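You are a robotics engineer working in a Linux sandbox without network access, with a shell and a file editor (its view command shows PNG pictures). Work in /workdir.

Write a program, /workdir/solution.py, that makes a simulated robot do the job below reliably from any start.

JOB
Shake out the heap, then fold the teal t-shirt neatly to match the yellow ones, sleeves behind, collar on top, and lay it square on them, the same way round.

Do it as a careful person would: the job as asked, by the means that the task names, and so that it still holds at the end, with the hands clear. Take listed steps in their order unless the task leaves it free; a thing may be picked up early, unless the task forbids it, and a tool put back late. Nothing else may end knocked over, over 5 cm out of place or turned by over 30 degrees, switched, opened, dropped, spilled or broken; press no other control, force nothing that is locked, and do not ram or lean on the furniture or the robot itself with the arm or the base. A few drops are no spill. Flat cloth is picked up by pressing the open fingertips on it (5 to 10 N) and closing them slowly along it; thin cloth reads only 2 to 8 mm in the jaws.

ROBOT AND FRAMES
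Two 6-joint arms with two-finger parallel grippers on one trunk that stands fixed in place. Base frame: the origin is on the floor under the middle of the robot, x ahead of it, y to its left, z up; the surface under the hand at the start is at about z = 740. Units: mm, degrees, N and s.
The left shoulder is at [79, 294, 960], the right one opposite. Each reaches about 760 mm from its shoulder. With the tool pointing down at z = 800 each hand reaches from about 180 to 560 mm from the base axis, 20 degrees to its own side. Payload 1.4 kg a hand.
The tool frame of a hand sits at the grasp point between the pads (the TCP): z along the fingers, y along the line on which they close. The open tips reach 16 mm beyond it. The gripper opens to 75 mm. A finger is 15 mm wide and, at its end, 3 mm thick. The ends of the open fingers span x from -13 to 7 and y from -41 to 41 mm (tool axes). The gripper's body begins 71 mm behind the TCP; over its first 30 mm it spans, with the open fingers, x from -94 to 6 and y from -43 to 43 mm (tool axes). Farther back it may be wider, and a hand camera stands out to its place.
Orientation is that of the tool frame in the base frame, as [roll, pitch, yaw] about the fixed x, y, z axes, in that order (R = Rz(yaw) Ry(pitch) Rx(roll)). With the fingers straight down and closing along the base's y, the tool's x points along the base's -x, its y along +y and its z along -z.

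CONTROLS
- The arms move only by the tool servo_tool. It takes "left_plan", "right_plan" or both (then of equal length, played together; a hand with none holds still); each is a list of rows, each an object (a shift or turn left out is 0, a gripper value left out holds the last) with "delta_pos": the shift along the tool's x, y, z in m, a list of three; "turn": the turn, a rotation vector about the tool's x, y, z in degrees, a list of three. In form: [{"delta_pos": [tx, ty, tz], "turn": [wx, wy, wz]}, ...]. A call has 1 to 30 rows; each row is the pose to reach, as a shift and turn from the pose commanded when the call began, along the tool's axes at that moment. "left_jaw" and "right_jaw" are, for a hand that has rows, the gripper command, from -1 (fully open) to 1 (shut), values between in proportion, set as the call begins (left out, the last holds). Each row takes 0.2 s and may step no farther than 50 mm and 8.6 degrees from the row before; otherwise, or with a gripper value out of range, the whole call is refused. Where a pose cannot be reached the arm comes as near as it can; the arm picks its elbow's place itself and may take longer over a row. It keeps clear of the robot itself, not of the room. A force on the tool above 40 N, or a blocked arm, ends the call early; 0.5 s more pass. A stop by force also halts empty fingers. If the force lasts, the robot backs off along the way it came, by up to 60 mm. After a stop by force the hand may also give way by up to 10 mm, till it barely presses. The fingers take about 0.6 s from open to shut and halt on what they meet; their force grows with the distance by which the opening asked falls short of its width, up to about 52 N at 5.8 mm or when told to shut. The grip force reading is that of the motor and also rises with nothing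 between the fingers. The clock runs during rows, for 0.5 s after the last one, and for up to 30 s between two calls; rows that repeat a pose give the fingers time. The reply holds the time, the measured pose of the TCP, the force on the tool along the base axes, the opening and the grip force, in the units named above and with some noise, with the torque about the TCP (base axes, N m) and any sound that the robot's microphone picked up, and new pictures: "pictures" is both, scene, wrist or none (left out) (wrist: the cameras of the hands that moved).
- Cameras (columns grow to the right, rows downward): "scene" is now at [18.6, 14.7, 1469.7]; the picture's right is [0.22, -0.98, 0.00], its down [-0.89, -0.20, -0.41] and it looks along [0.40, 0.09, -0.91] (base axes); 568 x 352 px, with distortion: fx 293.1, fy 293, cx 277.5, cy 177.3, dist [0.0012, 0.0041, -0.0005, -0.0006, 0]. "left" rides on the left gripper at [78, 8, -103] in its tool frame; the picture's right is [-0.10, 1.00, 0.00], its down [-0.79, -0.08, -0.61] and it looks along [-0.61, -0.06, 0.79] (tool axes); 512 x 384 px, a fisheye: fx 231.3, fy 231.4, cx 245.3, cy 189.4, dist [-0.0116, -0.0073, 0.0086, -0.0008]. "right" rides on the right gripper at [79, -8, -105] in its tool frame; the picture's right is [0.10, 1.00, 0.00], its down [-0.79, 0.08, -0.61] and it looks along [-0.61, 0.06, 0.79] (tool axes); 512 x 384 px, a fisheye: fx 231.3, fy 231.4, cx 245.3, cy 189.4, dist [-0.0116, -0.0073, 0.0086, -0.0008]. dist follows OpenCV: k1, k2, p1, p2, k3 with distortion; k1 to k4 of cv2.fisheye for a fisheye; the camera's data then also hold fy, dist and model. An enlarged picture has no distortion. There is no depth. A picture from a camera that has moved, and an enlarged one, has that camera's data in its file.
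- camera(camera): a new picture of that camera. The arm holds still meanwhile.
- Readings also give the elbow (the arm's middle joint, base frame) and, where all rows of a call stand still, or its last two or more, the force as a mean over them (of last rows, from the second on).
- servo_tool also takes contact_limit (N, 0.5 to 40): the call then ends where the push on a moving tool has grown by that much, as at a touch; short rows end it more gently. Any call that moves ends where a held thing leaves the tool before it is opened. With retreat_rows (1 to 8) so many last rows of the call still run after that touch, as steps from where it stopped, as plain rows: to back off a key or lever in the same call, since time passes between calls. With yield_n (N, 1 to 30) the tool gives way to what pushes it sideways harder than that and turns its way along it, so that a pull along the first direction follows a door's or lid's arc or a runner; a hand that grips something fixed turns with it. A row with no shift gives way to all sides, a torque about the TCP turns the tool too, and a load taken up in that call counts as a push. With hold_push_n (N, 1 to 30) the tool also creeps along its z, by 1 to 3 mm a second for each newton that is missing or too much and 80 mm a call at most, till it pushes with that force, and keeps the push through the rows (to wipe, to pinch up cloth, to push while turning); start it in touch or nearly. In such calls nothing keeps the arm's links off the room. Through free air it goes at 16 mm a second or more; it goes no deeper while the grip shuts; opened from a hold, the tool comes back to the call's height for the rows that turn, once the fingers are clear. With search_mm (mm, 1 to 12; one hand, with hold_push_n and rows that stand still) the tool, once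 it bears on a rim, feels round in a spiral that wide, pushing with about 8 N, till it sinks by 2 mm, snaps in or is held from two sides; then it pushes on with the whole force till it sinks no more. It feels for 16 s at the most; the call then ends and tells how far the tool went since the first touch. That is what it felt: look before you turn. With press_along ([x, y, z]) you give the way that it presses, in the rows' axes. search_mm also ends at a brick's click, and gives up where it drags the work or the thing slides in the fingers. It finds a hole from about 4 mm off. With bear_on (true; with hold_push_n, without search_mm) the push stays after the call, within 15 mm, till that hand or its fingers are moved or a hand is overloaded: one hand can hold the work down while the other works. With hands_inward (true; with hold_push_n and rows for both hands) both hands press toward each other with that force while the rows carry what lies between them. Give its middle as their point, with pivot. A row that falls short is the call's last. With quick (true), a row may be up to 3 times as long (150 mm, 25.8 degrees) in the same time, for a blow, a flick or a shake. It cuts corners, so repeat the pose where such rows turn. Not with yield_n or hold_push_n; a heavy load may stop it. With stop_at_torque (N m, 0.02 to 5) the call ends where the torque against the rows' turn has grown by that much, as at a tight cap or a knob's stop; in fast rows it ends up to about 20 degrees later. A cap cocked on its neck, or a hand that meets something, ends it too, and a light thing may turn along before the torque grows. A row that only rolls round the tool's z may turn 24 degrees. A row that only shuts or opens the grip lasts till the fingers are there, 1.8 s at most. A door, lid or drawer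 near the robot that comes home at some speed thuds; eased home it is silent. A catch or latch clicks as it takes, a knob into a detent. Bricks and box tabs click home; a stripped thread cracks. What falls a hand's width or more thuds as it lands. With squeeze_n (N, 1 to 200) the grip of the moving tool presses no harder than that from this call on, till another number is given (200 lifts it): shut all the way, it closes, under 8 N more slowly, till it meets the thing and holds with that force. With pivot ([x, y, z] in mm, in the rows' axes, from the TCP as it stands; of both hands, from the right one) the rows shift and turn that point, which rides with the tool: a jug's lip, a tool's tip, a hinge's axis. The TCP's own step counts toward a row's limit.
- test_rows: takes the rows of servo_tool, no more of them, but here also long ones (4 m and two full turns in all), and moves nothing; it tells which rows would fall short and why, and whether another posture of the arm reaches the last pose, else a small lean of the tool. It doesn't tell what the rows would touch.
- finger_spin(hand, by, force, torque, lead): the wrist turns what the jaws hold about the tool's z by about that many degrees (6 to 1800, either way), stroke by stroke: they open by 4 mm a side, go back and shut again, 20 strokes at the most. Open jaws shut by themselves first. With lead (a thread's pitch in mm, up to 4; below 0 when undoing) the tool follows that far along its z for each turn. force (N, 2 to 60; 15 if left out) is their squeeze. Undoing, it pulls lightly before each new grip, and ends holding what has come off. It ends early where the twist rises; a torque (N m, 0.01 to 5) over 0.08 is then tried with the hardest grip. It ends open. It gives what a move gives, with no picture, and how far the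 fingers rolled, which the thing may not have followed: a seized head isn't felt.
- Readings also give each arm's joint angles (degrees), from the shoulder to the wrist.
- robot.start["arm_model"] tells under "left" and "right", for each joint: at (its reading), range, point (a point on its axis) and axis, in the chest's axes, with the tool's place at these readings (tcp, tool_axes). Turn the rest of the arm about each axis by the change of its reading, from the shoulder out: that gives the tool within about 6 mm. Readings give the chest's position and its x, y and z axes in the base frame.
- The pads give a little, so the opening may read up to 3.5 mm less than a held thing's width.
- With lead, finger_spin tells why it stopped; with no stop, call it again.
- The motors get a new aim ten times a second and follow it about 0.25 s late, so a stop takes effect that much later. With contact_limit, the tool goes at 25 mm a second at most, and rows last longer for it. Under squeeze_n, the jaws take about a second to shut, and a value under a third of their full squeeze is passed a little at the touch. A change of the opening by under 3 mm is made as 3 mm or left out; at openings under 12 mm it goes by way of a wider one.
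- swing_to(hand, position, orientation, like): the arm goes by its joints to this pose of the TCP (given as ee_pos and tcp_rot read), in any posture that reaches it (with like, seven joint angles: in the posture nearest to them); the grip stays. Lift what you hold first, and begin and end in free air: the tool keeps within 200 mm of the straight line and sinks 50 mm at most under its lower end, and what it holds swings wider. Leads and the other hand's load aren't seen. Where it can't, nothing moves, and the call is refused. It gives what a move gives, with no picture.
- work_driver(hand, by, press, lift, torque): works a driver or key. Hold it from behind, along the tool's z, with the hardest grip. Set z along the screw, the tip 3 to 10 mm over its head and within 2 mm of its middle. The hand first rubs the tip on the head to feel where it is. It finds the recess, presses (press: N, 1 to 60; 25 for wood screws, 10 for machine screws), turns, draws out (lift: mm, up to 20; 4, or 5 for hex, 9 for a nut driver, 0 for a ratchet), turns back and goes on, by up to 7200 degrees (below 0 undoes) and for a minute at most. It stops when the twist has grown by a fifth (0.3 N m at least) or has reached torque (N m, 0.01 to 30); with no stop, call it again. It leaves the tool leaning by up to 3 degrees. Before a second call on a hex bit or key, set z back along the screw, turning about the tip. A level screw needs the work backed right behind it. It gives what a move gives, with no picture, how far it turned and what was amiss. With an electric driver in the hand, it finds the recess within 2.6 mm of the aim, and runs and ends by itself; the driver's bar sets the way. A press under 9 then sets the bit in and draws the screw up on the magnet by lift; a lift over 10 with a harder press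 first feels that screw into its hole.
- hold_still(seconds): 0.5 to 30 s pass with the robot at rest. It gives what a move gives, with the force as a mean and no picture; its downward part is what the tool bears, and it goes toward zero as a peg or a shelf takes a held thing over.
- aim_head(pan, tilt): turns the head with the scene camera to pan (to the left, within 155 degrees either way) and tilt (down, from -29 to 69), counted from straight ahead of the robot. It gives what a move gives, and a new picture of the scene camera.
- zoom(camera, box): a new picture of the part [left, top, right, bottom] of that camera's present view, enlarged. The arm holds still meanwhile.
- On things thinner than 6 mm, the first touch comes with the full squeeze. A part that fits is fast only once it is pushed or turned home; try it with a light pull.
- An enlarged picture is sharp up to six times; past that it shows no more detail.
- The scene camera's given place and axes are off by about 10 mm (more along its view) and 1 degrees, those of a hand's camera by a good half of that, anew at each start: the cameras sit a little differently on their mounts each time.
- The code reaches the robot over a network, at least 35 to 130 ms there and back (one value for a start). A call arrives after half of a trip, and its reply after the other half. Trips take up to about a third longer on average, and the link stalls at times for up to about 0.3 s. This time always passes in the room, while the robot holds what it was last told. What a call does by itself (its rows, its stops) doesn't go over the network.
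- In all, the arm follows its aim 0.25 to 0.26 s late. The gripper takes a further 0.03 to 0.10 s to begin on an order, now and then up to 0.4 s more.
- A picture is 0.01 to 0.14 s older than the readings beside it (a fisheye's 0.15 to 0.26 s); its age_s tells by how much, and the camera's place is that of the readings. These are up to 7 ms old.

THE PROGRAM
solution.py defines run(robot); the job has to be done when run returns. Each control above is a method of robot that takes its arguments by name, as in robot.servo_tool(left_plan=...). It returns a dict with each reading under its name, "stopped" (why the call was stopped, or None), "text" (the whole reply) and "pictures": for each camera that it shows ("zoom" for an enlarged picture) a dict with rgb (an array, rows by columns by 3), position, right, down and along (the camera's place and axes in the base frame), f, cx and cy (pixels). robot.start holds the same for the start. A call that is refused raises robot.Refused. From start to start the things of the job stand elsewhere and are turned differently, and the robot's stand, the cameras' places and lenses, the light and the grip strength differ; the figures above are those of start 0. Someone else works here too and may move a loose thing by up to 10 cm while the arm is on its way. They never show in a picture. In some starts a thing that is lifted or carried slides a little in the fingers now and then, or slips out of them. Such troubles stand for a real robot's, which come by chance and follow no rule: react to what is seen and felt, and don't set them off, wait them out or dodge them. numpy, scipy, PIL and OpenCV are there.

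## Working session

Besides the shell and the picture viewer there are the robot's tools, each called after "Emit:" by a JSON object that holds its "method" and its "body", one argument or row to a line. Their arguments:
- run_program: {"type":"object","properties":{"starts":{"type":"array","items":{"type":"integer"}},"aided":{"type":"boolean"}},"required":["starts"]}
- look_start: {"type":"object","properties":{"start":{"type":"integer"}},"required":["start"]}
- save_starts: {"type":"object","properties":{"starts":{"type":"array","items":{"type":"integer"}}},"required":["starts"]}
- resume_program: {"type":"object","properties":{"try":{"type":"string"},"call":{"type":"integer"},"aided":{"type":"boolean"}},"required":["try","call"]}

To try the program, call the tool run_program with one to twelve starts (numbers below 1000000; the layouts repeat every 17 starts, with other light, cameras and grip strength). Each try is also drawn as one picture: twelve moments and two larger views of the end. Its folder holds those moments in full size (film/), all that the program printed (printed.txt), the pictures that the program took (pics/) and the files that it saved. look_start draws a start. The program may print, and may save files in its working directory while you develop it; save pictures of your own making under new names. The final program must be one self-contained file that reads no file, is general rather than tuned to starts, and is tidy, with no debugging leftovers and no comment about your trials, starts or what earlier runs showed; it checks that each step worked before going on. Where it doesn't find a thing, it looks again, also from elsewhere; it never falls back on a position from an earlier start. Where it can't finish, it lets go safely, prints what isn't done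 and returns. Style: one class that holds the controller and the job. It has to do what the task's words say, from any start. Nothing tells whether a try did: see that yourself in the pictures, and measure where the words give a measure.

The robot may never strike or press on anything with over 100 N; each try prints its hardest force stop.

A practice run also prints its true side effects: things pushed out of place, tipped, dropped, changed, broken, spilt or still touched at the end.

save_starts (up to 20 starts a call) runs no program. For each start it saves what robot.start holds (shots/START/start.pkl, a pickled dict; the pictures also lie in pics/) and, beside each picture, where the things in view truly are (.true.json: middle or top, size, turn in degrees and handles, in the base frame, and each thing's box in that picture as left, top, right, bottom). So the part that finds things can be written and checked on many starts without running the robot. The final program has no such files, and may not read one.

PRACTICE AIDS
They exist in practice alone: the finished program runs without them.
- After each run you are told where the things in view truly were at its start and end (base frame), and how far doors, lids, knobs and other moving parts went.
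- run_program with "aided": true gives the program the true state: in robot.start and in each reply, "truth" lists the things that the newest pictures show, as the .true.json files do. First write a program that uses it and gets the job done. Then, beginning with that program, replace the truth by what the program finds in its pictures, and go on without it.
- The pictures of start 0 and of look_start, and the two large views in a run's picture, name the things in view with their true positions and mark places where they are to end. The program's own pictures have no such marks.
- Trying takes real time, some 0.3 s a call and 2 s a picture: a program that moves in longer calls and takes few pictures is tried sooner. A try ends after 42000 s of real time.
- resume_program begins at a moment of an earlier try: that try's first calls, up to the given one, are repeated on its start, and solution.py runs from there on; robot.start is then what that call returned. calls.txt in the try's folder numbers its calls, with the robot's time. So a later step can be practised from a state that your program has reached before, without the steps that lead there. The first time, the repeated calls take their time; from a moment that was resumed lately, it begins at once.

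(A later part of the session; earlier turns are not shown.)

View /workdir/m1.png

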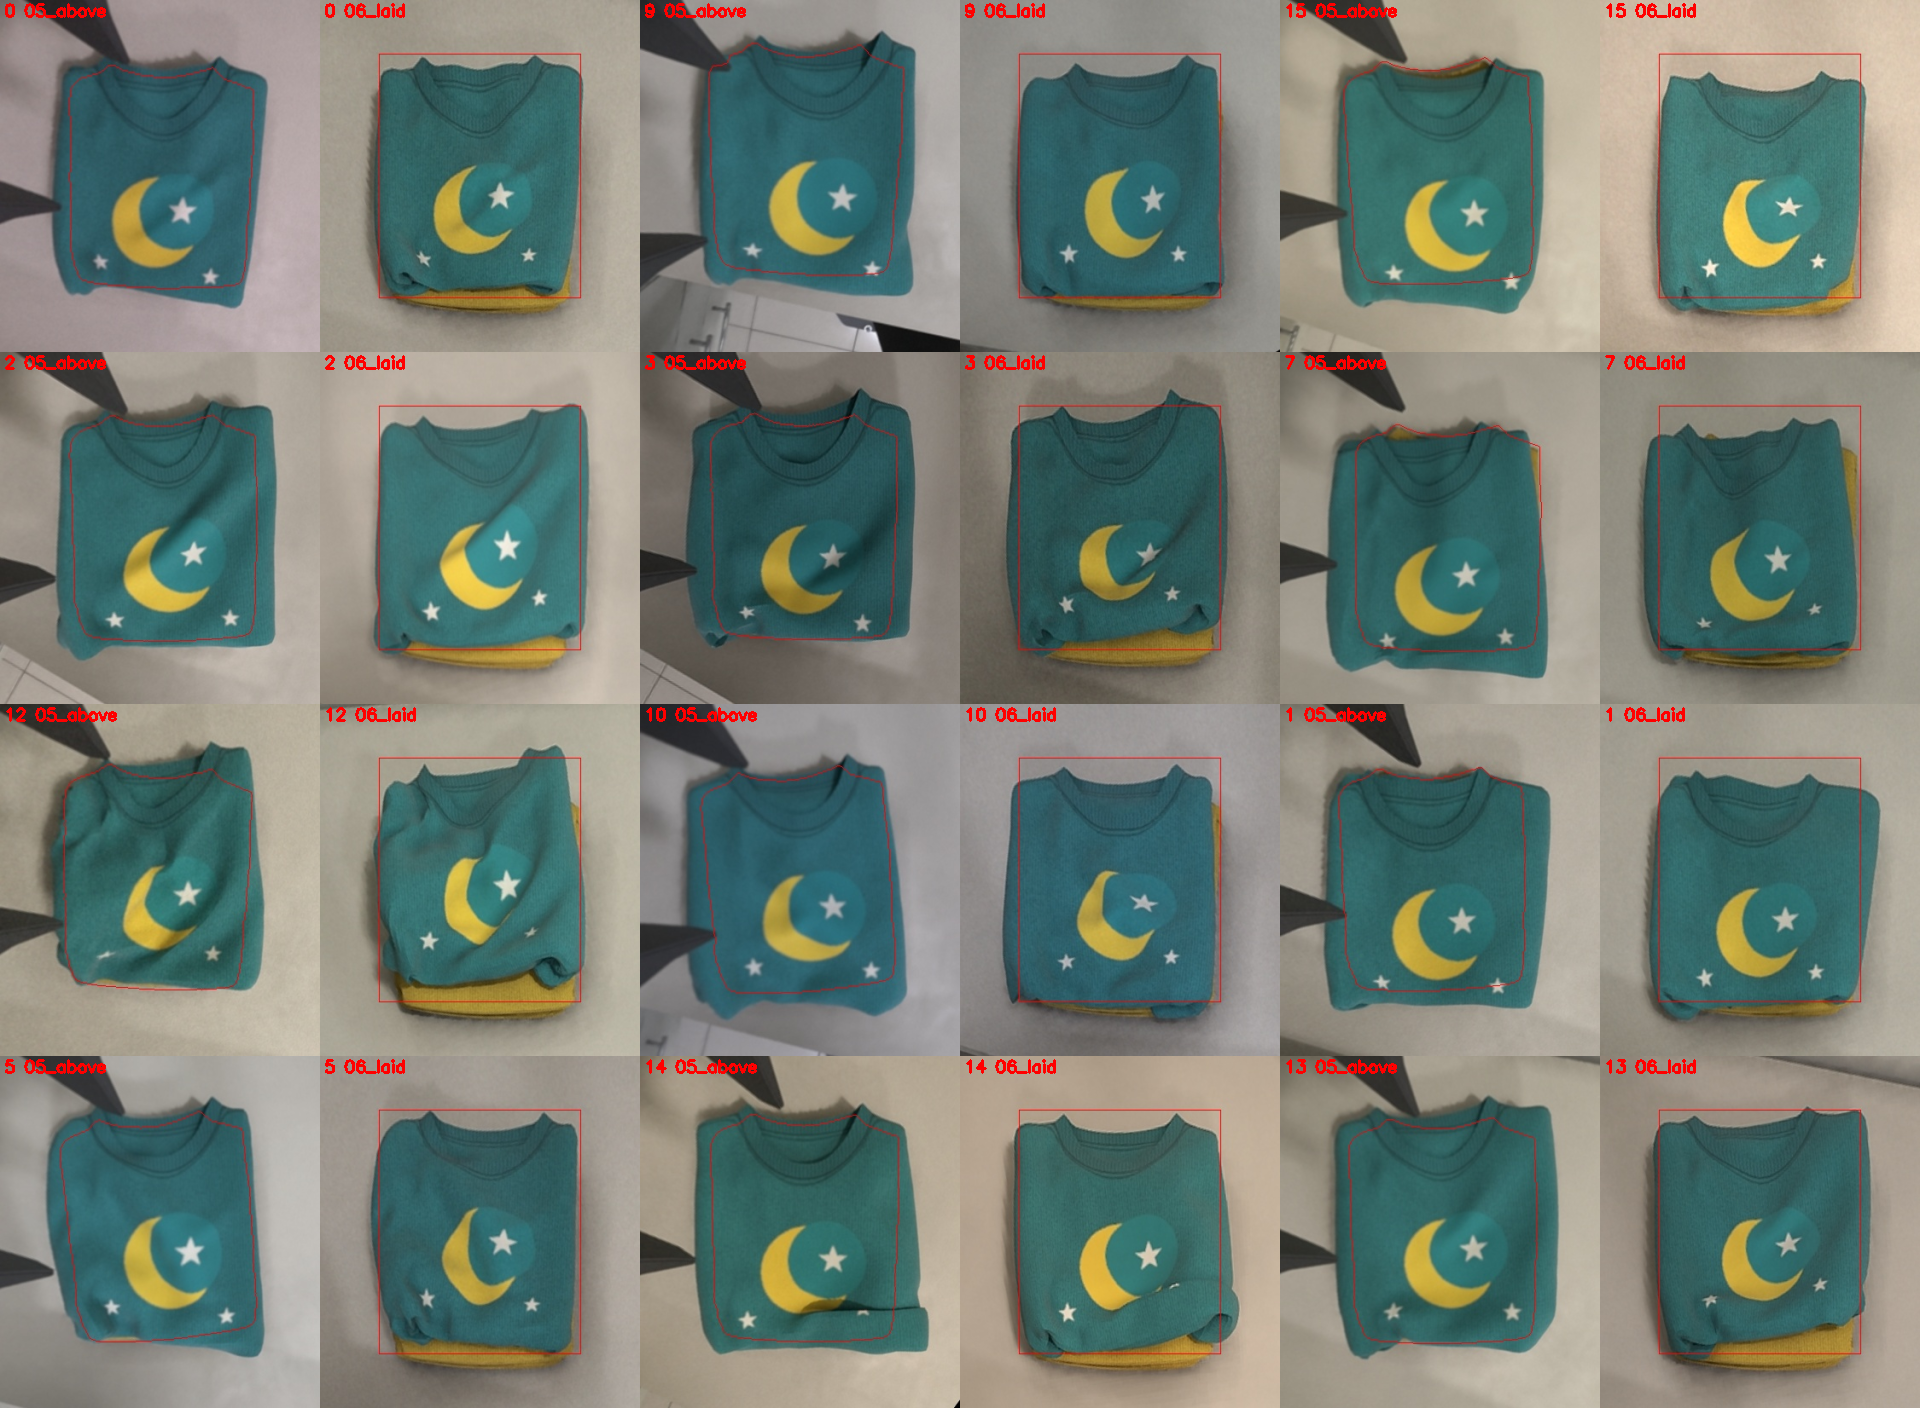

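```bash
cd /workdir/dev; cat x_k3.py x_k2.py x_j1.py
```

```text
    def zigzag(self, pose, pile, level, path, us=(232, 410), v=100, opening=60, force=9, stretch=5, tilts=(18, -12), twist=14, peeks=(), release=35, lead=-6, last=3):
        """path: (b, z, share of the twist) of the fingertips in the pile's frame"""
        mid = (us[0] + us[1]) / 2
        first, along = to_base(pose, (mid, v)), mid - self.crease - 110
        lay = [(pile[:2] + along * unit(pile[2]) + lead * max(k, 0) * unit(pile[2]) + 95 * -unit(pile[2] + 90) + (b + 95) * unit(pile[2] + 90 + twist * k), pile[2] + twist * k + last * (1 - k), level + z, 1) for b, z, k in path]
        start, angle, top, _ = lay[0]
        pts = [(first, pose[2], 70, 0.3), (first, pose[2], 180, 1), (first, pose[2], 320, 1)]
        pts += [(first + (start - first) * s, pose[2] + (angle - pose[2]) * s, max(top, 380), 1) for s in (1 / 3, 2 / 3)]
        tracks = {}
        for hand, u, st, tilt in (('right', us[0], -stretch / 2, tilts[0]), ('left', us[1], stretch / 2, tilts[1])):
            tracks[hand] = [way(at(to_base(pose, (u, v)), 1), pose[2], 8, tilt, 5, 1)]
            tracks[hand] += [way(at(c + (u + st * k - mid) * unit(a), z), a, 12, tilt + 7, 12, 40 if z > level + 30 else 20) for c, a, z, k in pts + lay]
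        self.handle(tracks, peeks=peeks, release=release, opening=opening, height=4, force=force)

    @staticmethod
    def arc(pile, side, length, turn):
        """Where the pile gets to when it is pushed so far in that direction of its own, turning evenly."""
        chord, direction = length * np.sinc(turn / 360), np.radians(pile[..., 2] + side + turn / 2)
        return pile + np.stack(np.broadcast_arrays(chord * np.cos(direction), chord * np.sin(direction), turn), -1)

    def best_pushes(self, pile, goal):
        """For each side, the push that leaves the least to be done, perhaps by one more push to the left."""
        lengths, bends = (grid.ravel() for grid in np.meshgrid(np.arange(20, 420, 10.0), np.linspace(-0.18, 0.18, 13)))
        turns = lengths * bends
        effort = 12 + 0.01 * lengths + 150 * bends**2

        def miss(ends):
            return np.hypot(np.linalg.norm(ends[..., :2] - goal[:2], axis=-1), 1.2 * wrap(ends[..., 2] - goal[2]))

        pushes = []
        for side in (0, 90, 180, 270):
            ends = self.arc(pile, side, lengths, turns)
            rest = miss(ends)
            if side % 180 == 0:
                rest = np.minimum(rest, (miss(self.arc(ends[:, None], 90, lengths, turns)) + effort).min(1))
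            best = (rest + effort).argmin()
            pushes.append((rest[best] + effort[best] + 10 * (side > 90), side, lengths[best], turns[best]))
        return sorted(push for push in pushes if push[0] < miss(pile) + 20)

    def plan_push(self, pile, side, length, turn):
        depth = (94.5 if side % 180 else 114.5) + 10
        offset = np.clip(-np.radians(turn) / length * 15000, -50, 50)
        plans = []
        for facing, tilt, roll, opening in ((180, -15, 0, 75), (0, 27, 0, 75), (-90, 0, 22, 0))[:3 if length < 135 else 2]:
            track = []
            for s, back, height in [(0, 28, 6), (0, 10, 18), *((s, 0, 18) for s in np.linspace(0, 1, 2 + int(length / 60))[1:]), (1, 30, 22)]:
                now = self.arc(pile, side, s * (length + (8 if opening else 16)), s * turn)
                tip = now[:2] + axes_of(now[2] + side) @ [-depth - back, offset]
                track.append(way(at(tip, height), now[2] + side + facing, 4, tilt, 10, 4, 360) if opening else
                             way(at(tip, height), now[2] + side + facing, 15, tilt, 20, 8, roll=roll))
            poses, cost = self.plan_grip({"left": track})
            plans.append((poses, cost + 10 * (not opening), opening))
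            if cost < 25:
                break
        return min(plans, key=lambda plan: plan[1])

    def push_toward(self, pile, goal):
        options = []
        for rest, side, length, turn in self.best_pushes(pile, goal):
            if not options or rest < min(option[0] for option in options):
                poses, cost, opening = self.plan_push(pile, side, length, turn)
                end = self.arc(pile, side, length, turn)
                note('  option', side, length, round(turn), end, round(rest), round(cost), [ang(r) for p, r in poses['left'][3:-3]])
                options.append((rest + max(cost - 40, 0), poses["left"], end, opening))
        _, poses, end, opening = min(options, key=lambda option: option[0])
        if getattr(self, 'dry', 0):
            return end
        self.move({"left": poses[:3]}, opening=opening)
        self.move({"left": poses[3:4]}, step=15)
        self.log('down', ['left'])
        high = self.measured("left")[0][2] - TABLE - 14
        if high > 0:
            self.move({"left": [(poses[3][0] - high * UP, poses[3][1])]})
        self.move({"left": poses[4:5]}, step=8)
        self.log('near', ['left'])
        self.move({"left": poses[5:-4]}, step=20)
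        self.log('pushed', ['left'])
        self.move({"left": poses[-4:-2]})
        return end

    def choose_stage(self, home, y):
        def cost(stage):
            turning = max(abs(wrap(stage[2] - home[2])) - 0.18 * np.linalg.norm(stage[:2] - home[:2]), 0)
            pushes = self.best_pushes(stage, home)
            return (pushes[0][0] if pushes else 0) + 0.1 * abs(stage[0] - 440) + 0.3 * abs(stage[2] - 18) + 0.5 * turning
        return min((np.array([x, y, angle], float) for x in (410, 440, 465) for angle in (8, 18, 28)), key=cost)

    def see_stack(self, expected):
        self.park(expected[:2])
        self.face(expected[:2])
        rgb, hidden = self.top_view(expected[:2] - 220, expected[:2] + 220, 45)
        cells = largest(ndimage.binary_opening(ndimage.binary_closing(teal(rgb) | yellow(rgb), iterations=3), iterations=6))
        rim = max(cv2.findContours(cells.astype(np.uint8), cv2.RETR_EXTERNAL, cv2.CHAIN_APPROX_NONE)[0], key=len)[::3, 0, ::-1]
        rim = MAP[tuple(rim[~ndimage.binary_dilation(hidden, iterations=4)[tuple(rim.T)]].T)]
        box, stack = np.array([[-128, 100], [108, 100], [108, -100], [-128, -100.]]), expected
        for scale in (20.0, 7.0):
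            stack = least_squares(lambda p: np.r_[np.arctan(outside(box, (rim - p[:2]) @ axes_of(p[2])) / scale), np.maximum(outside(box, (rim - p[:2]) @ axes_of(p[2])) - 15, 0) / 15, (p - expected) / [25, 25, 10]], stack).x
        note('STACK', stack, 'expected', expected, [(t['centre'], t['yaw'] + 90) for t in self.reply.get('truth', []) if 'yellow' in t['name']])
        return stack

    def job(self):
        sid = start_id(self.robot)
        P = lambda x, y, a: np.array([x, y, a, 0, 0.])
        C1 = [(110, 335, 1), (95, 298, 1), (-20, 235, 1), (-140, 180, 1)]
        D1 = [(110, 325, 1), (80, 262, 1), (-40, 207, 1), (-160, 180, 1)]
        F2 = [(-102, 158, 0.9), (-40, 126, 0.6), (12, 86, 0.3), (52, 40, 0.1), (74, 10, 0)]
        G2 = [(-115, 150, 1), (-40, 130, 0.6), (22, 95, 0.3), (62, 45, 0.1), (76, 10, 0)]
        k = dict(path=C1 + F2, du=20, u2=400) | {
            0: {}, 9: dict(twist=20), 15: dict(lead=-16), 2: dict(path=D1 + F2), 3: dict(path=D1 + G2), 7: dict(path=C1 + G2),
            12: dict(path=D1 + G2, twist=22), 10: dict(path=C1 + G2, twist=22, lead=-14), 1: dict(path=D1 + F2, lead=-16), 5: dict(u2=388), 14: dict(path=D1 + F2, twist=20, u2=388), 13: dict(path=D1 + F2, lead=2, u2=392)}[sid]
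        note('VARIANT', k)
        self.setup()
        pose, _ = self.look('start')
        goal = P(375, max(-130, (self.table_right + 120 - 375 * self.table_axes[0, 1]) / self.table_axes[1, 1] - 90), 55)
        self.halve(pose, goal, crease=222)
        home = pile = self.find_pile()
        stage = self.choose_stage(home, goal[1] + 385)
        pile = self.see_pile(self.slide(pile, stage)[:2])
        self.from_above('bare', pile, 42)
        self.park()
        self.face((400, 80))
        pose, folds = self.look('halved', None, 4)
        self.crease = crease = folds[0].mean()
        self.zigzag(pose, pile, 42, us=(folds[0][1] + k.pop('du'), k.pop('u2')), **k)
        self.from_above('above', pile, 52)
        self.from_head('laid', pile)
        for _ in range(4):
            if np.linalg.norm(home[:2] - pile[:2]) < 28 and abs(wrap(home[2] - pile[2])) < 17:
                break
            pile = self.see_stack(self.push_toward(pile, home))
        note('GOAL', home)
        self.from_head('home', pile)

    def slide(self, pile, goal, force=7, height=43, lead=15):
        n = 2 + int(np.linalg.norm(goal[:2] - pile[:2]) / 70)
        goal = goal + np.r_[lead * unit(heading(goal[:2] - pile[:2])), 0]
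        track = []
        for s in np.linspace(0, 1, n):
            p = pile + (goal - pile) * s
            track.append(way(at(p[:2] - 5 * unit(p[2]), height), p[2], None, 0, 15, 1))
        poses, cost = self.plan_grip({'left': track})
        p = poses['left']
        note('slide', pile, goal, round(cost), [ang(r) for _, r in p[3:-3]])
        self.move({'left': p[:3]}, opening=75)
        self.move({'left': p[3:4]}, step=12)
        self.log('touch', poses)
        shift, turn = self.give('left', force)
        shift = shift - np.clip(self.measured('left')[0][2] - p[3][0][2], 0, 10) * UP
        self.move({'left': [(p[3][0] + shift, turn @ p[3][1])]}, step=6)
        self.log('press', poses)
        self.move({'left': [(t + shift, turn @ r) for t, r in p[4:-3]]}, step=22)
        self.log('slid', poses)
        tip = self.measured('left')[0]
        self.move({'left': [(tip + 5 * UP, p[-4][1]), (tip + 60 * UP, p[-3][1])]})
        return goal

    def pile_picture(self, view, pile, height):
        a, b = np.meshgrid(np.arange(165, -165, -0.8), np.arange(150, -150, -0.8), indexing='ij')
        pts = np.dstack([np.dstack([a, b]) @ axes_of(pile[2]).T + pile[:2], np.full(a.shape, TABLE + height)])
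        return np.ascontiguousarray(view.sample(pts)[..., ::-1])

    def save(self, tag, im):
        self.count = getattr(self, 'count', 0) + 1
        cv2.imwrite('top%02d_%s.jpg' % (self.count, tag), im)

    def from_above(self, tag, pile, height):
        yaw = heading(pile[:2] - [60, 300]) + 90
        rot = orient(yaw, -17)
        tip = at(pile[:2], 335) - rot @ ([78, 8, -103] - TIP)
        mid = (self.command['left'][0] + tip) / 2
        mid[2] = 950
        self.move({'left': [(mid, orient(heading(mid - [60, 300, 0]) + 45, 5)), (tip + [0, 25, -15], rot), (tip, rot)]}, opening=75, rest=2, pictures='wrist')
        view = View(self.reply['pictures']['left'], self.hand_mounts['left'])
        px = view.project([at(pile[:2] + 220 * unit(a), height) for a in range(0, 360, 30)])
        box = [int(v) for v in (*np.clip(px.min(0), 0, [500, 380]), *np.clip(px.max(0), 10, [512, 384]))]
        view = View(self.robot.zoom(camera='left', box=box)['pictures']['zoom'], self.hand_mounts['left'])
        im = self.pile_picture(view, pile, height)
        if tag == 'bare':
            self.bare = cv2.findContours(largest(yellow(im[..., ::-1])).astype(np.uint8), cv2.RETR_EXTERNAL, cv2.CHAIN_APPROX_NONE)[0]
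        else:
            cv2.drawContours(im, self.bare, -1, (0, 0, 255), 1)
            self.save(tag, im)

    def from_head(self, tag, pile, height=55):
        self.park(pile[:2])
        self.face(pile[:2])
        view = self.enlarge([at(pile[:2] + 220 * unit(a), height) for a in range(0, 360, 30)])
        im = self.pile_picture(view, pile, height)
        cv2.rectangle(im, (int(55.5 / .8), int(50.5 / .8)), (int(244.5 / .8), int(279.5 / .8)), (0, 0, 255), 1)
        self.save(tag, im)
        self.judge(self.pile_picture(view, pile, 52)[..., ::-1])
        for t in self.reply.get('truth', []):
            rel = lambda p: np.r_[(np.array(p[:2]) - pile[:2]) @ axes_of(pile[2]), p[2] - 782].round()
            if 'teal' in t['name']:
                note(tag.upper(), 'centre', rel(t['centre']), 'top', t['top_z'] - 782, 'neck', rel(t['neck']), 'corners', [rel(c).tolist() for c in t['own_corners']], 'open', t['lies_open'])
            elif 'yellow' in t['name']:
                note('   slab', rel(t['centre']), round(wrap(t['yaw'] + 90 - pile[2])))

    def job(self):
        sid = start_id(self.robot)
        P = lambda x, y, a: np.array([x, y, a, 0, 0.])
        A = [(62, 335), (55, 315), (-25, 240), (-100, 170), (-105, 155), (-15, 88), (50, 28), (72, 10)]
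        B = [(35, 335), (28, 315), (-50, 240), (-120, 170), (-125, 155), (-15, 105), (50, 40), (72, 10)]
        C = [(120, 335), (100, 300), (-20, 235), (-140, 180), (-110, 160), (-15, 88), (50, 28), (72, 10)]
        k = dict(heading=35, path=A, du=14, u2=410, push=12) | {
            0: {}, 9: dict(stretch=26, push=8), 15: dict(stretch=5, push=18), 2: dict(path=B), 3: dict(path=C, push=8), 7: dict(opening=75, v=105, push=18),
            12: dict(heading=55, roll=-30), 10: dict(opening=48, heading=20), 1: dict(du=32, push=18), 5: dict(du=6, push=8), 14: dict(u2=392), 4: dict(path=B, stretch=26, heading=20, push=18)}[sid]
        note('VARIANT', k)
        self.setup()
        pose, _ = self.look('start')
        goal = P(375, max(-130, (self.table_right + 120 - 375 * self.table_axes[0, 1]) / self.table_axes[1, 1] - 40), 55)
        self.halve(pose, goal)
        home = pile = self.find_pile()
        h = k.pop('heading')
        stage = np.array([435., goal[1] + 400 + 0.5 * (h - 20), h])
        pile = self.see_pile(self.slide(pile, stage)[:2])
        self.from_above('bare', pile, 42)
        self.park()
        self.face((400, 80))
        pose, folds = self.look('halved', None, 4)
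        push = k.pop('push'); self.crease = crease = folds[0][1]
        self.zigzag(pose, pile, 42, us=(crease + k.pop('du'), k.pop('u2')), peeks=(6, 8), **k)
        self.from_above('above', pile, 52)
        self.from_head('laid', pile)
        self.slide(pile, home, push, 48)
        self.from_head('home', home)

    def judge(self, rgb):
        cells = ndimage.binary_fill_holes(largest(teal(rgb)))
        a, b = np.meshgrid(np.arange(165, -165, -0.8), np.arange(150, -150, -0.8), indexing='ij')
        f = lambda v, m, g: int(g(v[m & cells], initial=0))
        note('JUDGE left', [f(b, abs(a - k) < 8, np.max) for k in (-85, 0, 75)], 'right', [f(b, abs(a - k) < 8, np.min) for k in (-85, 0, 75)],
             'near', [f(a, abs(b - k) < 8, np.min) for k in (60, 0, -60)], 'far', [f(a, abs(b - k) < 12, np.max) for k in (60, 0, -60)])

    def halve(self, pose, goal, crease=215, v=150, top=250, travel=250, peeks=(), opening=30):
        """Lift the open shirt along its waist and lay it down with the lower half underneath."""
        first, end = to_base(pose, (crease, 0)), to_base(goal, (crease, 0))
        ahead = unit(goal[2])
        start = end + travel * ahead
        path = [(first, pose[2], 70), (first, pose[2], 160), (first, pose[2], top)]
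        path += [(first + (start - first) * s, pose[2] + (goal[2] - pose[2]) * s, top + 10) for s in (1 / 3, 2 / 3, 1)]
        path += [(end + d * travel * ahead, goal[2], z * top) for d, z in ((0.9, 0.88), (0.62, 0.62), (0.35, 0.37), (0.12, 0.14), (0, 0.035))]
        tracks = {}
        for hand in HANDS:
            tracks[hand] = [way(at(to_base(pose, (crease, SIDE[hand] * v)), 0), pose[2] + 90, 6, roll_play=1)]
            tracks[hand] += [way(at(c + SIDE[hand] * (v + 3) * unit(a + 90), z), a + 90, 12, roll_play=40 if z > 20 else 12) for c, a, z in path]
        self.handle(tracks, peeks=peeks, release=35, opening=opening)

    def zigzag(self, pose, side, pile, level, us=(232, 405), width=100, half=90, peeks=(), opening=30, force=9, over=0):
        """pile: x, y, heading of the place; level: its height"""
        mid = (us[0] + us[1]) / 2
        first = to_base(pose, (mid, side * width))
        along, across = unit(pile[2]), side * unit(pile[2] + 90)
        centre = pile[:2] + (mid - 215 - 114) * along
        top = 350 + level
        start = centre + 85 * across
        path = [(first, pose[2], 70), (first, pose[2], 180), (first, pose[2], 300)]
        path += [(first + (start - first) * s, pose[2] + (pile[2] - pose[2]) * s, top + 15 * (s < 1)) for s in (1 / 3, 2 / 3, 1)]
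        path += [(centre + b * across, pile[2], level + z) for b, z in ((0, 265), (-half - over, 178), (-half - over, 160), (0, 92), (half - 25, 32), (half, 10))]
        tracks = {}
        for hand, u, st in (('right', us[0], -2), ('left', us[1], 2)):
            tracks[hand] = [way(at(to_base(pose, (u, side * width)), 1), pose[2], 8, roll_play=1)]
            tracks[hand] += [way(at(c + (u + st - mid) * unit(a), z), a, 14, roll_play=40 if z > level + 20 else 25, tilt_play=35) for c, a, z in path]
        self.handle(tracks, peeks=peeks, release=35, opening=opening, height=4, force=force)
```

```bash
cd /workdir/dev; cat p_geom.py p_shape.py p_vis.py p_ctl.py p_plan.py
```

```text
import re

import cv2
import numpy as np
from scipy import ndimage
from scipy.optimize import least_squares
from scipy.spatial.transform import Rotation

HANDS = ("left", "right")
SIDE = {"left": 1, "right": -1}
OTHER = {"left": "right", "right": "left"}
TABLE = 740.0
UP = np.array([0.0, 0.0, 1.0])

# The robot's own build (mm): fingertip in the tool frame, base plate, arm links.
TIP = np.array([-3.0, 0.0, 16.0])
PLATE_BACK, PLATE_FRONT, PLATE_HALF, PLATE_TOP = -78.6, 163.6, 434.1, 856.5
UPPER_ARM, FOREARM, ELBOW_SET, WRIST_LINK = 264.0, 245.0, 60.0, 74.0
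JOINT_GIVE = 1 / np.array([80e3, 80e3, 80e3, 40e3, 30e3, 30e3])  # radians per N mm
HAND_BALLS = np.array(
    [[-44, 0, -115, 32], [78, 0, -103, 22], [44, 0, -116, 12], [0, -22, 0, 6], [0, 22, 0, 6],
     [-28, -25, -40, 12], [-28, 25, -40, 12]]
    + [[x, y, -88, 18] for x in (-76, -44, -12) for y in (-28, 28)], float)
RADII = np.r_[[42] * 3, [33] * 7, [36] * 2, HAND_BALLS[:, 3]]
YAWS, TILTS, ROLLS = np.arange(-180, 180, 10.0), np.arange(-40, 66, 5.0), np.arange(-60, 61, 10.0)


def unit(angle):
    return np.array([np.cos(np.radians(angle)), np.sin(np.radians(angle))])


def heading(vector):
    return float(np.degrees(np.arctan2(vector[1], vector[0])))


def wrap(angle, period=360.0):
    return (angle + period / 2) % period - period / 2


def at(xy, height):
    """The point that lies so high over the table."""
    return np.array([xy[0], xy[1], TABLE + height], float)


def orient(yaw=0.0, tilt=0.0, roll=0.0):
    """Fingers down, their tips leaning by tilt toward yaw. Without roll they close level."""
    angles = np.stack(np.broadcast_arrays(yaw, -np.asarray(tilt, float), roll), -1)
    return Rotation.from_euler("ZYX", angles, degrees=True).as_matrix() @ np.diag([-1.0, 1.0, -1.0])


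def posture(hand, tip, rot):
    """For many hand orientations: the room left to the joints' ends, and balls that cover the arm."""
    tcp, x, z = tip - rot @ TIP, rot[..., 0], rot[..., 2]
    base = np.array([60.0, 300.0 * SIDE[hand], 960.0])
    wrist = tcp - 44.0 * x - 166.3 * z
    radius = np.linalg.norm((wrist - base)[:, :2], axis=1)
    out = (wrist - base) * [1, 1, 0] / radius[:, None]

    def link(angle):
        return out * np.sin(angle)[:, None] + UP * np.cos(angle)[:, None]

    pitch = np.arctan2((z * out).sum(1), z[:, 2]) % (2 * np.pi)
    fourth = wrist - WRIST_LINK * link(pitch)
    shoulder = base + 20.0 * out
    ahead, height = ((fourth - shoulder) * out).sum(1), fourth[:, 2] - base[2]
    span, fore = np.hypot(ahead, height), np.hypot(FOREARM, ELBOW_SET)
    bend = np.arccos(np.clip((span**2 - UPPER_ARM**2 - fore**2) / (2 * UPPER_ARM * fore), -1, 1))
    q2 = np.arctan2(ahead, height) - np.arctan2(fore * np.sin(bend), UPPER_ARM + fore * np.cos(bend))
    q3 = bend + np.arctan2(ELBOW_SET, FOREARM)
    q5 = np.arcsin(np.clip((z * np.cross(UP, out)).sum(1), -1, 1))
    under = link(pitch + np.pi / 2)
    q6 = np.arctan2((np.cross(under, x) * z).sum(1), (under * x).sum(1))
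    joints = np.degrees([q2, q3, pitch - q2 - q3, q5, q6])
    room = np.min([(UPPER_ARM + fore - 7 - span) / 2, 100 - np.abs(joints[0] - 15), 172 - joints[1],
                   87 - np.abs(joints[2]), 82 - np.abs(joints[3]), 110 - np.abs(joints[4])], axis=0)
    elbow = shoulder + UPPER_ARM * link(q2) + ELBOW_SET * link(q2 + q3 - np.pi / 2)
    balls = [shoulder + (elbow - shoulder) * s for s in (0.5, 0.75, 1.0)]
    balls += [elbow + (fourth - elbow) * s for s in np.linspace(0.15, 1, 7)]
    balls += [wrist, wrist - 60.0 * under]
    on_hand = tcp[:, None] + np.einsum("nij,kj->nki", rot, HAND_BALLS[:, :3])
    return room, np.concatenate([np.stack(balls, 1), on_hand], 1)


def way(tip, yaw, yaw_play=None, tilt=0.0, tilt_play=25.0, roll_play=25.0, period=180.0, roll=0.0):
    """A point of a fingertip's track, with the wished orientation and how far it may stray (degrees).

    yaw is the direction of the ridge of cloth between the fingers, either way round.
    """
    def wish(yaws, tilts, rolls):
        cost = ((tilts - tilt) / tilt_play) ** 2 + ((rolls - roll * np.where(np.abs(yaws) < 90, 1, -1)) / roll_play) ** 2
        return cost if yaw_play is None else cost + (wrap(yaws, period) / yaw_play) ** 2

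    return np.asarray(tip, float), yaw, wish


# The t-shirt's pattern (mm): u runs from the hem to the collar, v across it.
HALF_PATTERN = np.array([[0, 166.5], [262.6, 166.6], [247.8, 203.9], [336.7, 259.9], [348.1, 250.5], [400.2, 159.1],
                         [437.5, 66.2], [449, 54.3], [437.9, 36.8], [432.6, 0]])
PATTERN = np.vstack([HALF_PATTERN, HALF_PATTERN[-2::-1] * [1, -1]])
PRINT = np.array([[279.6, 17.2], [300.7, -23.7], [245.0, 54.3], [243.0, -53.7]])  # the moon and the stars
LENGTH, MIDDLE = 430.0, np.array([215.0, 0.0])
# The outline of a folded t-shirt on the pile, about its middle, and the pile's height.
HALF_PILE = np.array([[-114, 70], [-100, 83], [0, 89], [75, 91], [86, 80], [89, 62], [98, 50], [90, 25], [88, 0]], float)
PILE, PILE_HEIGHT = np.vstack([HALF_PILE, HALF_PILE[-2::-1] * [1, -1]]), 40.0
CELL = 1.5
MAP_X, MAP_Y = np.arange(100, 820, CELL), np.arange(-480, 800, CELL)
MAP = np.stack(np.meshgrid(MAP_X, MAP_Y, indexing="ij"), -1)


def axes_of(angle):
    return np.stack([unit(angle), unit(angle + 90)], 1)


def to_base(pose, points):
    """Pattern coordinates to the base frame. A pose is x and y of the middle, the heading and two stretches (%)."""
    return (np.asarray(points, float) - MIDDLE) * (1 + pose[3:] / 100) @ axes_of(pose[2]).T + pose[:2]


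def to_pattern(pose, points):
    return (np.asarray(points, float) - pose[:2]) @ axes_of(pose[2]) / (1 + pose[3:] / 100) + MIDDLE


def outside(polygon, points):
    """How far points lie outside a clockwise polygon; below zero inside."""
    edges = np.roll(polygon, -1, 0) - polygon
    offsets = points[:, None] - polygon
    share = np.clip((offsets * edges).sum(-1) / (edges * edges).sum(-1), 0, 1)
    distance = np.linalg.norm(offsets - share[..., None] * edges, axis=-1).min(1)
    above = offsets[..., 1] > 0
    cross = edges[:, 0] * offsets[..., 1] - edges[:, 1] * offsets[..., 0]
    crossings = (above != np.roll(above, -1, 1)) & ((cross > 0) == above)
    return np.where(crossings.sum(1) % 2, -distance, distance)


def largest(mask):
    count, labels, stats, _ = cv2.connectedComponentsWithStats(mask.astype(np.uint8))
    return labels == 1 + stats[1:, cv2.CC_STAT_AREA].argmax() if count > 1 else np.zeros(mask.shape, bool)


def teal(rgb):
    colour = cv2.GaussianBlur(rgb.astype(np.float32), (0, 0), 0.7) + 4
    return ((colour[..., 1] + colour[..., 2]) / 2 - colour[..., 0]) / colour.mean(-1) > 0.35


def yellow(rgb):
    red, green, blue = np.moveaxis(cv2.GaussianBlur(rgb.astype(np.float32), (0, 0), 0.7) + 4, -1, 0)
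    return (green > 1.7 * blue) & (red > green) & (red < 1.7 * green) & (red > 40)


class View:
    """A picture with its camera's geometry; mount is the camera's error on its mount (degrees, mm)."""

    def __init__(self, picture, mount=np.zeros(6)):
        self.picture, self.rgb = picture, picture["rgb"]
        axes = np.stack([picture["right"], picture["down"], picture["along"]], 1)
        self.position = picture["position"] + axes @ mount[3:]
        self.axes = axes @ Rotation.from_rotvec(mount[:3], degrees=True).as_matrix()

    def project(self, points):
        c = self.picture
        x, y, z = np.moveaxis((np.asarray(points, float) - self.position) @ self.axes, -1, 0)
        k = c.get("dist")
        if c.get("model") == "fisheye":
            r = np.hypot(x, y) + 1e-9
            t = np.arctan2(r, z)
            gain = t * np.polyval([k[3], k[2], k[1], k[0], 1], t * t) / r
            x, y = x * gain, y * gain
        else:
            x, y = x / np.maximum(z, 1), y / np.maximum(z, 1)
            if k is not None:
                r = np.minimum(x * x + y * y, 4)
                gain = np.polyval([k[4], k[1], k[0], 1], r)
                x, y = (x * gain + 2 * k[2] * x * y + k[3] * (r + 2 * x * x),
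                        y * gain + 2 * k[3] * x * y + k[2] * (r + 2 * y * y))
        return np.stack([c["f"] * x + c["cx"], c.get("fy", c["f"]) * y + c["cy"]], -1)

    def sample(self, points):
        """The colours seen at a grid of points; black outside the picture."""
        pixels = self.project(points).astype(np.float32)
        return cv2.remap(self.rgb, pixels[..., 0], pixels[..., 1], cv2.INTER_LINEAR)

    def rays(self, pixels):
        """The directions, in the camera's own axes, in which a fisheye sees these pixels."""
        c, angles = self.picture, np.linspace(0, 1.5, 150)
        flat = (pixels - np.array([c["cx"], c["cy"]])) / [c["f"], c["fy"]]
        radius = np.linalg.norm(flat, axis=1) + 1e-9
        angle = np.interp(radius, angles * np.polyval([*c["dist"][::-1], 1], angles**2), angles)
        return np.c_[flat * (np.sin(angle) / radius)[:, None], np.cos(angle)]


class Trouble(Exception):
    """A step did not go as planned."""


class ShirtFolder:
    def __init__(self, robot):
        self.robot = robot
        self.reply = robot.start
        self.command = {h: self.measured(h) for h in HANDS}
        self.adrift = set()
        self.arm_model = robot.start.get("arm_model") or ARM_MODEL(robot)
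        self.mount, self.hand_mounts = np.zeros(6), {h: np.zeros(6) for h in HANDS}
        self.errors = {h: np.zeros(3) for h in HANDS}
        self.table_axes, self.table_near, self.table_far, self.table_right = np.eye(2), 170.0, 620.0, -100.0

    # ------------------------------------------------------------------ motion

    def measured(self, hand):
        rot = Rotation.from_euler("xyz", self.reply[hand + "_tcp_rot"], degrees=True).as_matrix()
        return np.array(self.reply[hand + "_ee_pos"], float) + rot @ TIP, rot

    def rows(self, hand, poses):
        tip, rot = self.command[hand]
        return [{"delta_pos": (rot.T @ (p - r @ TIP - tip + rot @ TIP) / 1000).tolist(),
                 "turn": Rotation.from_matrix(rot.T @ r).as_rotvec(degrees=True).tolist()} for p, r in poses]

    def play(self, paths, opening=None, **options):
        """Send one pose a row; raises Trouble where an arm was stopped or fell well short."""
        done, count = 0, len(next(iter(paths.values())))
        while done < count:
            call, last = dict(options), min(done + 30, count)
            for hand, poses in paths.items():
                call[hand + "_plan"] = self.rows(hand, poses[done:last])
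                width = opening.get(hand) if isinstance(opening, dict) else opening
                if width is not None:
                    call[hand + "_jaw"] = 1 - min(width, 75) / 37.5
            self.reply = self.robot.servo_tool(**call)
            short = re.findall(r"out of reach.*?row (\d+).*?short by ([\d.]+) mm and ([\d.]+) deg", self.reply["text"])
            if self.reply["stopped"] or "out of reach" in self.reply["text"]:
                self.adrift.update(paths)
                note('SHORT', self.reply["stopped"], [l for l in self.reply["text"].splitlines() if 'reach' in l])
                if self.reply["stopped"] or not short or max(float(v) for found in short for v in found[1:]) > 15:
                    self.command.update({h: self.measured(h) for h in paths})
                    raise Trouble(self.reply["stopped"] or "a hand could not reach its place")
                last = done + int(short[0][0])
            self.command.update({h: poses[last - 1] for h, poses in paths.items()})
            done = last

    def move(self, routes, step=46.0, rest=0, **options):
        """Take the hands together through their poses, in rows of at most step mm."""
        limit = 24.0 if options.get("quick") else 8.2
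        paths, last = {h: [] for h in routes}, {h: self.command[h] for h in routes}
        for goals in zip(*routes.values()):
            goals = dict(zip(routes, goals))
            turns = {h: Rotation.from_matrix(goals[h][1] @ last[h][1].T).as_rotvec() for h in routes}
            count = 1
            for hand in routes:
                angle = np.linalg.norm(turns[hand])
                reach = np.linalg.norm(goals[hand][0] - last[hand][0]) + 16.5 * angle
                count = max(count, int(np.ceil(max(reach / step, np.degrees(angle) / limit))))
            for hand in routes:
                tip, rot = last[hand]
                paths[hand] += [(tip + (goals[hand][0] - tip) * s, Rotation.from_rotvec(turns[hand] * s).as_matrix() @ rot)
                                for s in np.arange(1, count + 1) / count]
            last = goals
        self.play({h: paths[h] + [last[h]] * rest for h in routes}, **options)

    def jaws(self, hands, opening):
        self.play({h: [self.command[h]] for h in hands}, opening)

    def holds(self, hand):
        return 1.4 < self.reply[hand + "_width"] < 25

    def resting_place(self, hand, watched=None):
        """Where the hand waits: aside, or wherever its arm hides the least of a watched spot from the head."""
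        places = [np.array([310.0, 490.0 * SIDE[hand], 970.0])]
        if watched is None or hand == "right":
            return places[0]
        places += [np.array([x, y, z], float) for x, y, z in ((250, 570, 980), (350, 200, 990), (330, 80, 990), (280, -20, 960))]
        eye = self.head.position

        def in_sight(place):
            balls = posture(hand, place, orient(heading(place - [60, 300, 0]), 15)[None])[1][0]
            scale = (eye[2] - TABLE - PILE_HEIGHT) / (eye[2] - balls[:, 2])
            shadows = eye[:2] + (balls[:, :2] - eye[:2]) * scale[:, None]
            return np.maximum(170 - np.linalg.norm(shadows - watched, axis=1) + RADII * scale, 0).sum()

        return min(places, key=in_sight)

    def rest_track(self, hand, tip, yaw, watched=None):
        """From tip out to the hand's resting place."""
        home = self.resting_place(hand, watched)
        middle = np.r_[max((tip[0] + home[0]) / 2, 280), (tip[1] + home[1]) / 2, max(tip[2], 920)]
        return [way(middle, yaw, tilt=15), way(home, yaw, tilt=15)]

    def park(self, watched=None):
        """Lift the hands and take them aside, and take up exact commands again after a stop."""
        tracks = {}
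        for hand in HANDS:
            tip = self.command[hand][0]
            tracks[hand] = self.rest_track(hand, tip, 0, watched)
            if np.linalg.norm(tracks[hand][-1][0] - tip) < 25:
                del tracks[hand]
                continue
            lifted = np.r_[max(tip[0], 215), tip[1], max(tip[2], min(tip[2] + 100, 900))]
            tracks[hand].insert(0, way(lifted, 0))
        if tracks:
            self.move(self.plan(tracks)[0])
        for hand in sorted(self.adrift):
            tip, rot = self.command[hand]
            angles = Rotation.from_matrix(rot).as_euler("xyz", degrees=True)
            self.reply = self.robot.swing_to(hand=hand, position=(tip - rot @ TIP).tolist(), orientation=angles.tolist())
            self.adrift.discard(hand)
    # ------------------------------------------------------------------ planning

    def clearance(self, balls):
        """How far each posture keeps from the table, the wall, the side counter and the robot's base."""
        hand, radii = balls[:, 10:], RADII[10:]
        x, y, z = hand[..., 0], hand[..., 1], hand[..., 2]
        plate = np.hypot(np.maximum(x - PLATE_FRONT, 0), np.maximum(z - PLATE_TOP, 0))
        column = np.hypot(np.hypot(x - 60, np.abs(y) - 300), np.maximum(z - 980, 0)) - 68
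        depth = balls[..., :2] @ self.table_axes[:, 0]
        counter = np.max([depth[:, 10:] - self.table_near, 380 - y, z - 925], axis=0)
        floor = np.where(radii > 15, z - TABLE, np.inf)
        near = (np.min([plate, column, counter, floor], axis=0) - radii).min(1)
        return np.minimum(near, (self.table_far + 5 - depth - RADII).min(1))

    def plan(self, tracks, start=None):
        """Choose the hands' orientations along tracks of way() points; returns the poses and a cost.

        A dynamic programme over a grid of orientations keeps each hand near its wishes, within
        reach and clear of the room; the hands are planned in turn to keep clear of each other.
        """
        start = self.command if start is None else start
        grid = np.stack(np.meshgrid(YAWS, TILTS, ROLLS, indexing="ij"), -1)
        shape, grid = grid.shape[:3], grid.reshape(-1, 3)
        rots = orient(*grid.T)
        steps = [(wrap(YAWS[:, None] - YAWS) / 14) ** 2, ((TILTS[:, None] - TILTS) / 14) ** 2,
                 ((ROLLS[:, None] - ROLLS) / 14) ** 2]
        layers = {}
        for hand, track in tracks.items():
            layers[hand] = []
            for tip, yaw, wish in track:
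                keep = np.nonzero(wish(*grid.T) < 60)[0]
                rot = Rotation.from_euler("z", yaw, degrees=True).as_matrix() @ rots[keep]
                room, balls = posture(hand, tip, rot)
                cost = wish(*grid[keep].T) + 20 * np.maximum(2 - room, 0) + 0.3 * np.maximum(7 - room, 0)
                if not layers[hand] and hand in start:
                    turn = np.arccos(np.clip(((rot * start[hand][1]).sum((1, 2)) - 1) / 2, -1, 1))
                    cost += (np.degrees(turn) / 20) ** 2
                good = cost < cost.min() + 120
                keep, rot, balls, cost = keep[good], rot[good], balls[good], cost[good]
                cost += 4 * np.maximum(10 - self.clearance(balls), 0)
                layers[hand].append((keep, rot, balls.astype(np.float32), cost))

        def solve(hand, others, margin):
            total, history = np.zeros(shape), []
            for (keep, _, balls, cost), other in zip(layers[hand], others):
                for axis, step in enumerate(steps):
                    total = np.moveaxis((np.moveaxis(total, axis, -1)[..., None] + step).min(-2), -1, axis)
                here = total.ravel()[keep] + cost
                live = np.nonzero(here < here.min() + 150)[0]
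                if other is not None:
                    flat = balls[live].reshape(-1, 3)
                    square = (flat**2).sum(1)[:, None] + (other**2).sum(1) - 2 * flat @ other.T
                    gap = (np.sqrt(np.maximum(square, 0)) - RADII).min(1).reshape(len(live), -1) - RADII
                    here[live] += margin * np.maximum(30 - gap.min(1), 0)
                total = np.full(shape, 1e9)
                total.ravel()[keep[live]] = here[live]
                history.append(total.ravel())
            picks = [history[-1].argmin()]
            for earlier in history[-2::-1]:
                i, j, k = np.unravel_index(picks[0], shape)
                picks.insert(0, (earlier + (steps[0][i][:, None, None] + steps[1][j][:, None] + steps[2][k]).ravel()).argmin())
            return [np.searchsorted(layer[0], p) for layer, p in zip(layers[hand], picks)], history[-1].min()

        count = len(next(iter(tracks.values())))
        bodies = {h: [None] * count for h in HANDS}
        for hand in set(start) - set(tracks):
            bodies[hand] = [posture(hand, start[hand][0], start[hand][1][None])[1][0]] * count
        picks, costs = {}, {}
        for margin in (0.1, 0.6, 3.0) if len(tracks) > 1 else (3.0,):
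            for hand in tracks:
                picks[hand], costs[hand] = solve(hand, bodies[OTHER[hand]], margin)
                bodies[hand] = [layer[2][i] for layer, i in zip(layers[hand], picks[hand])]
        poses = {h: [(point[0], layer[1][i]) for point, layer, i in zip(tracks[h], layers[h], picks[h])] for h in tracks}
        return poses, sum(costs.values())
```

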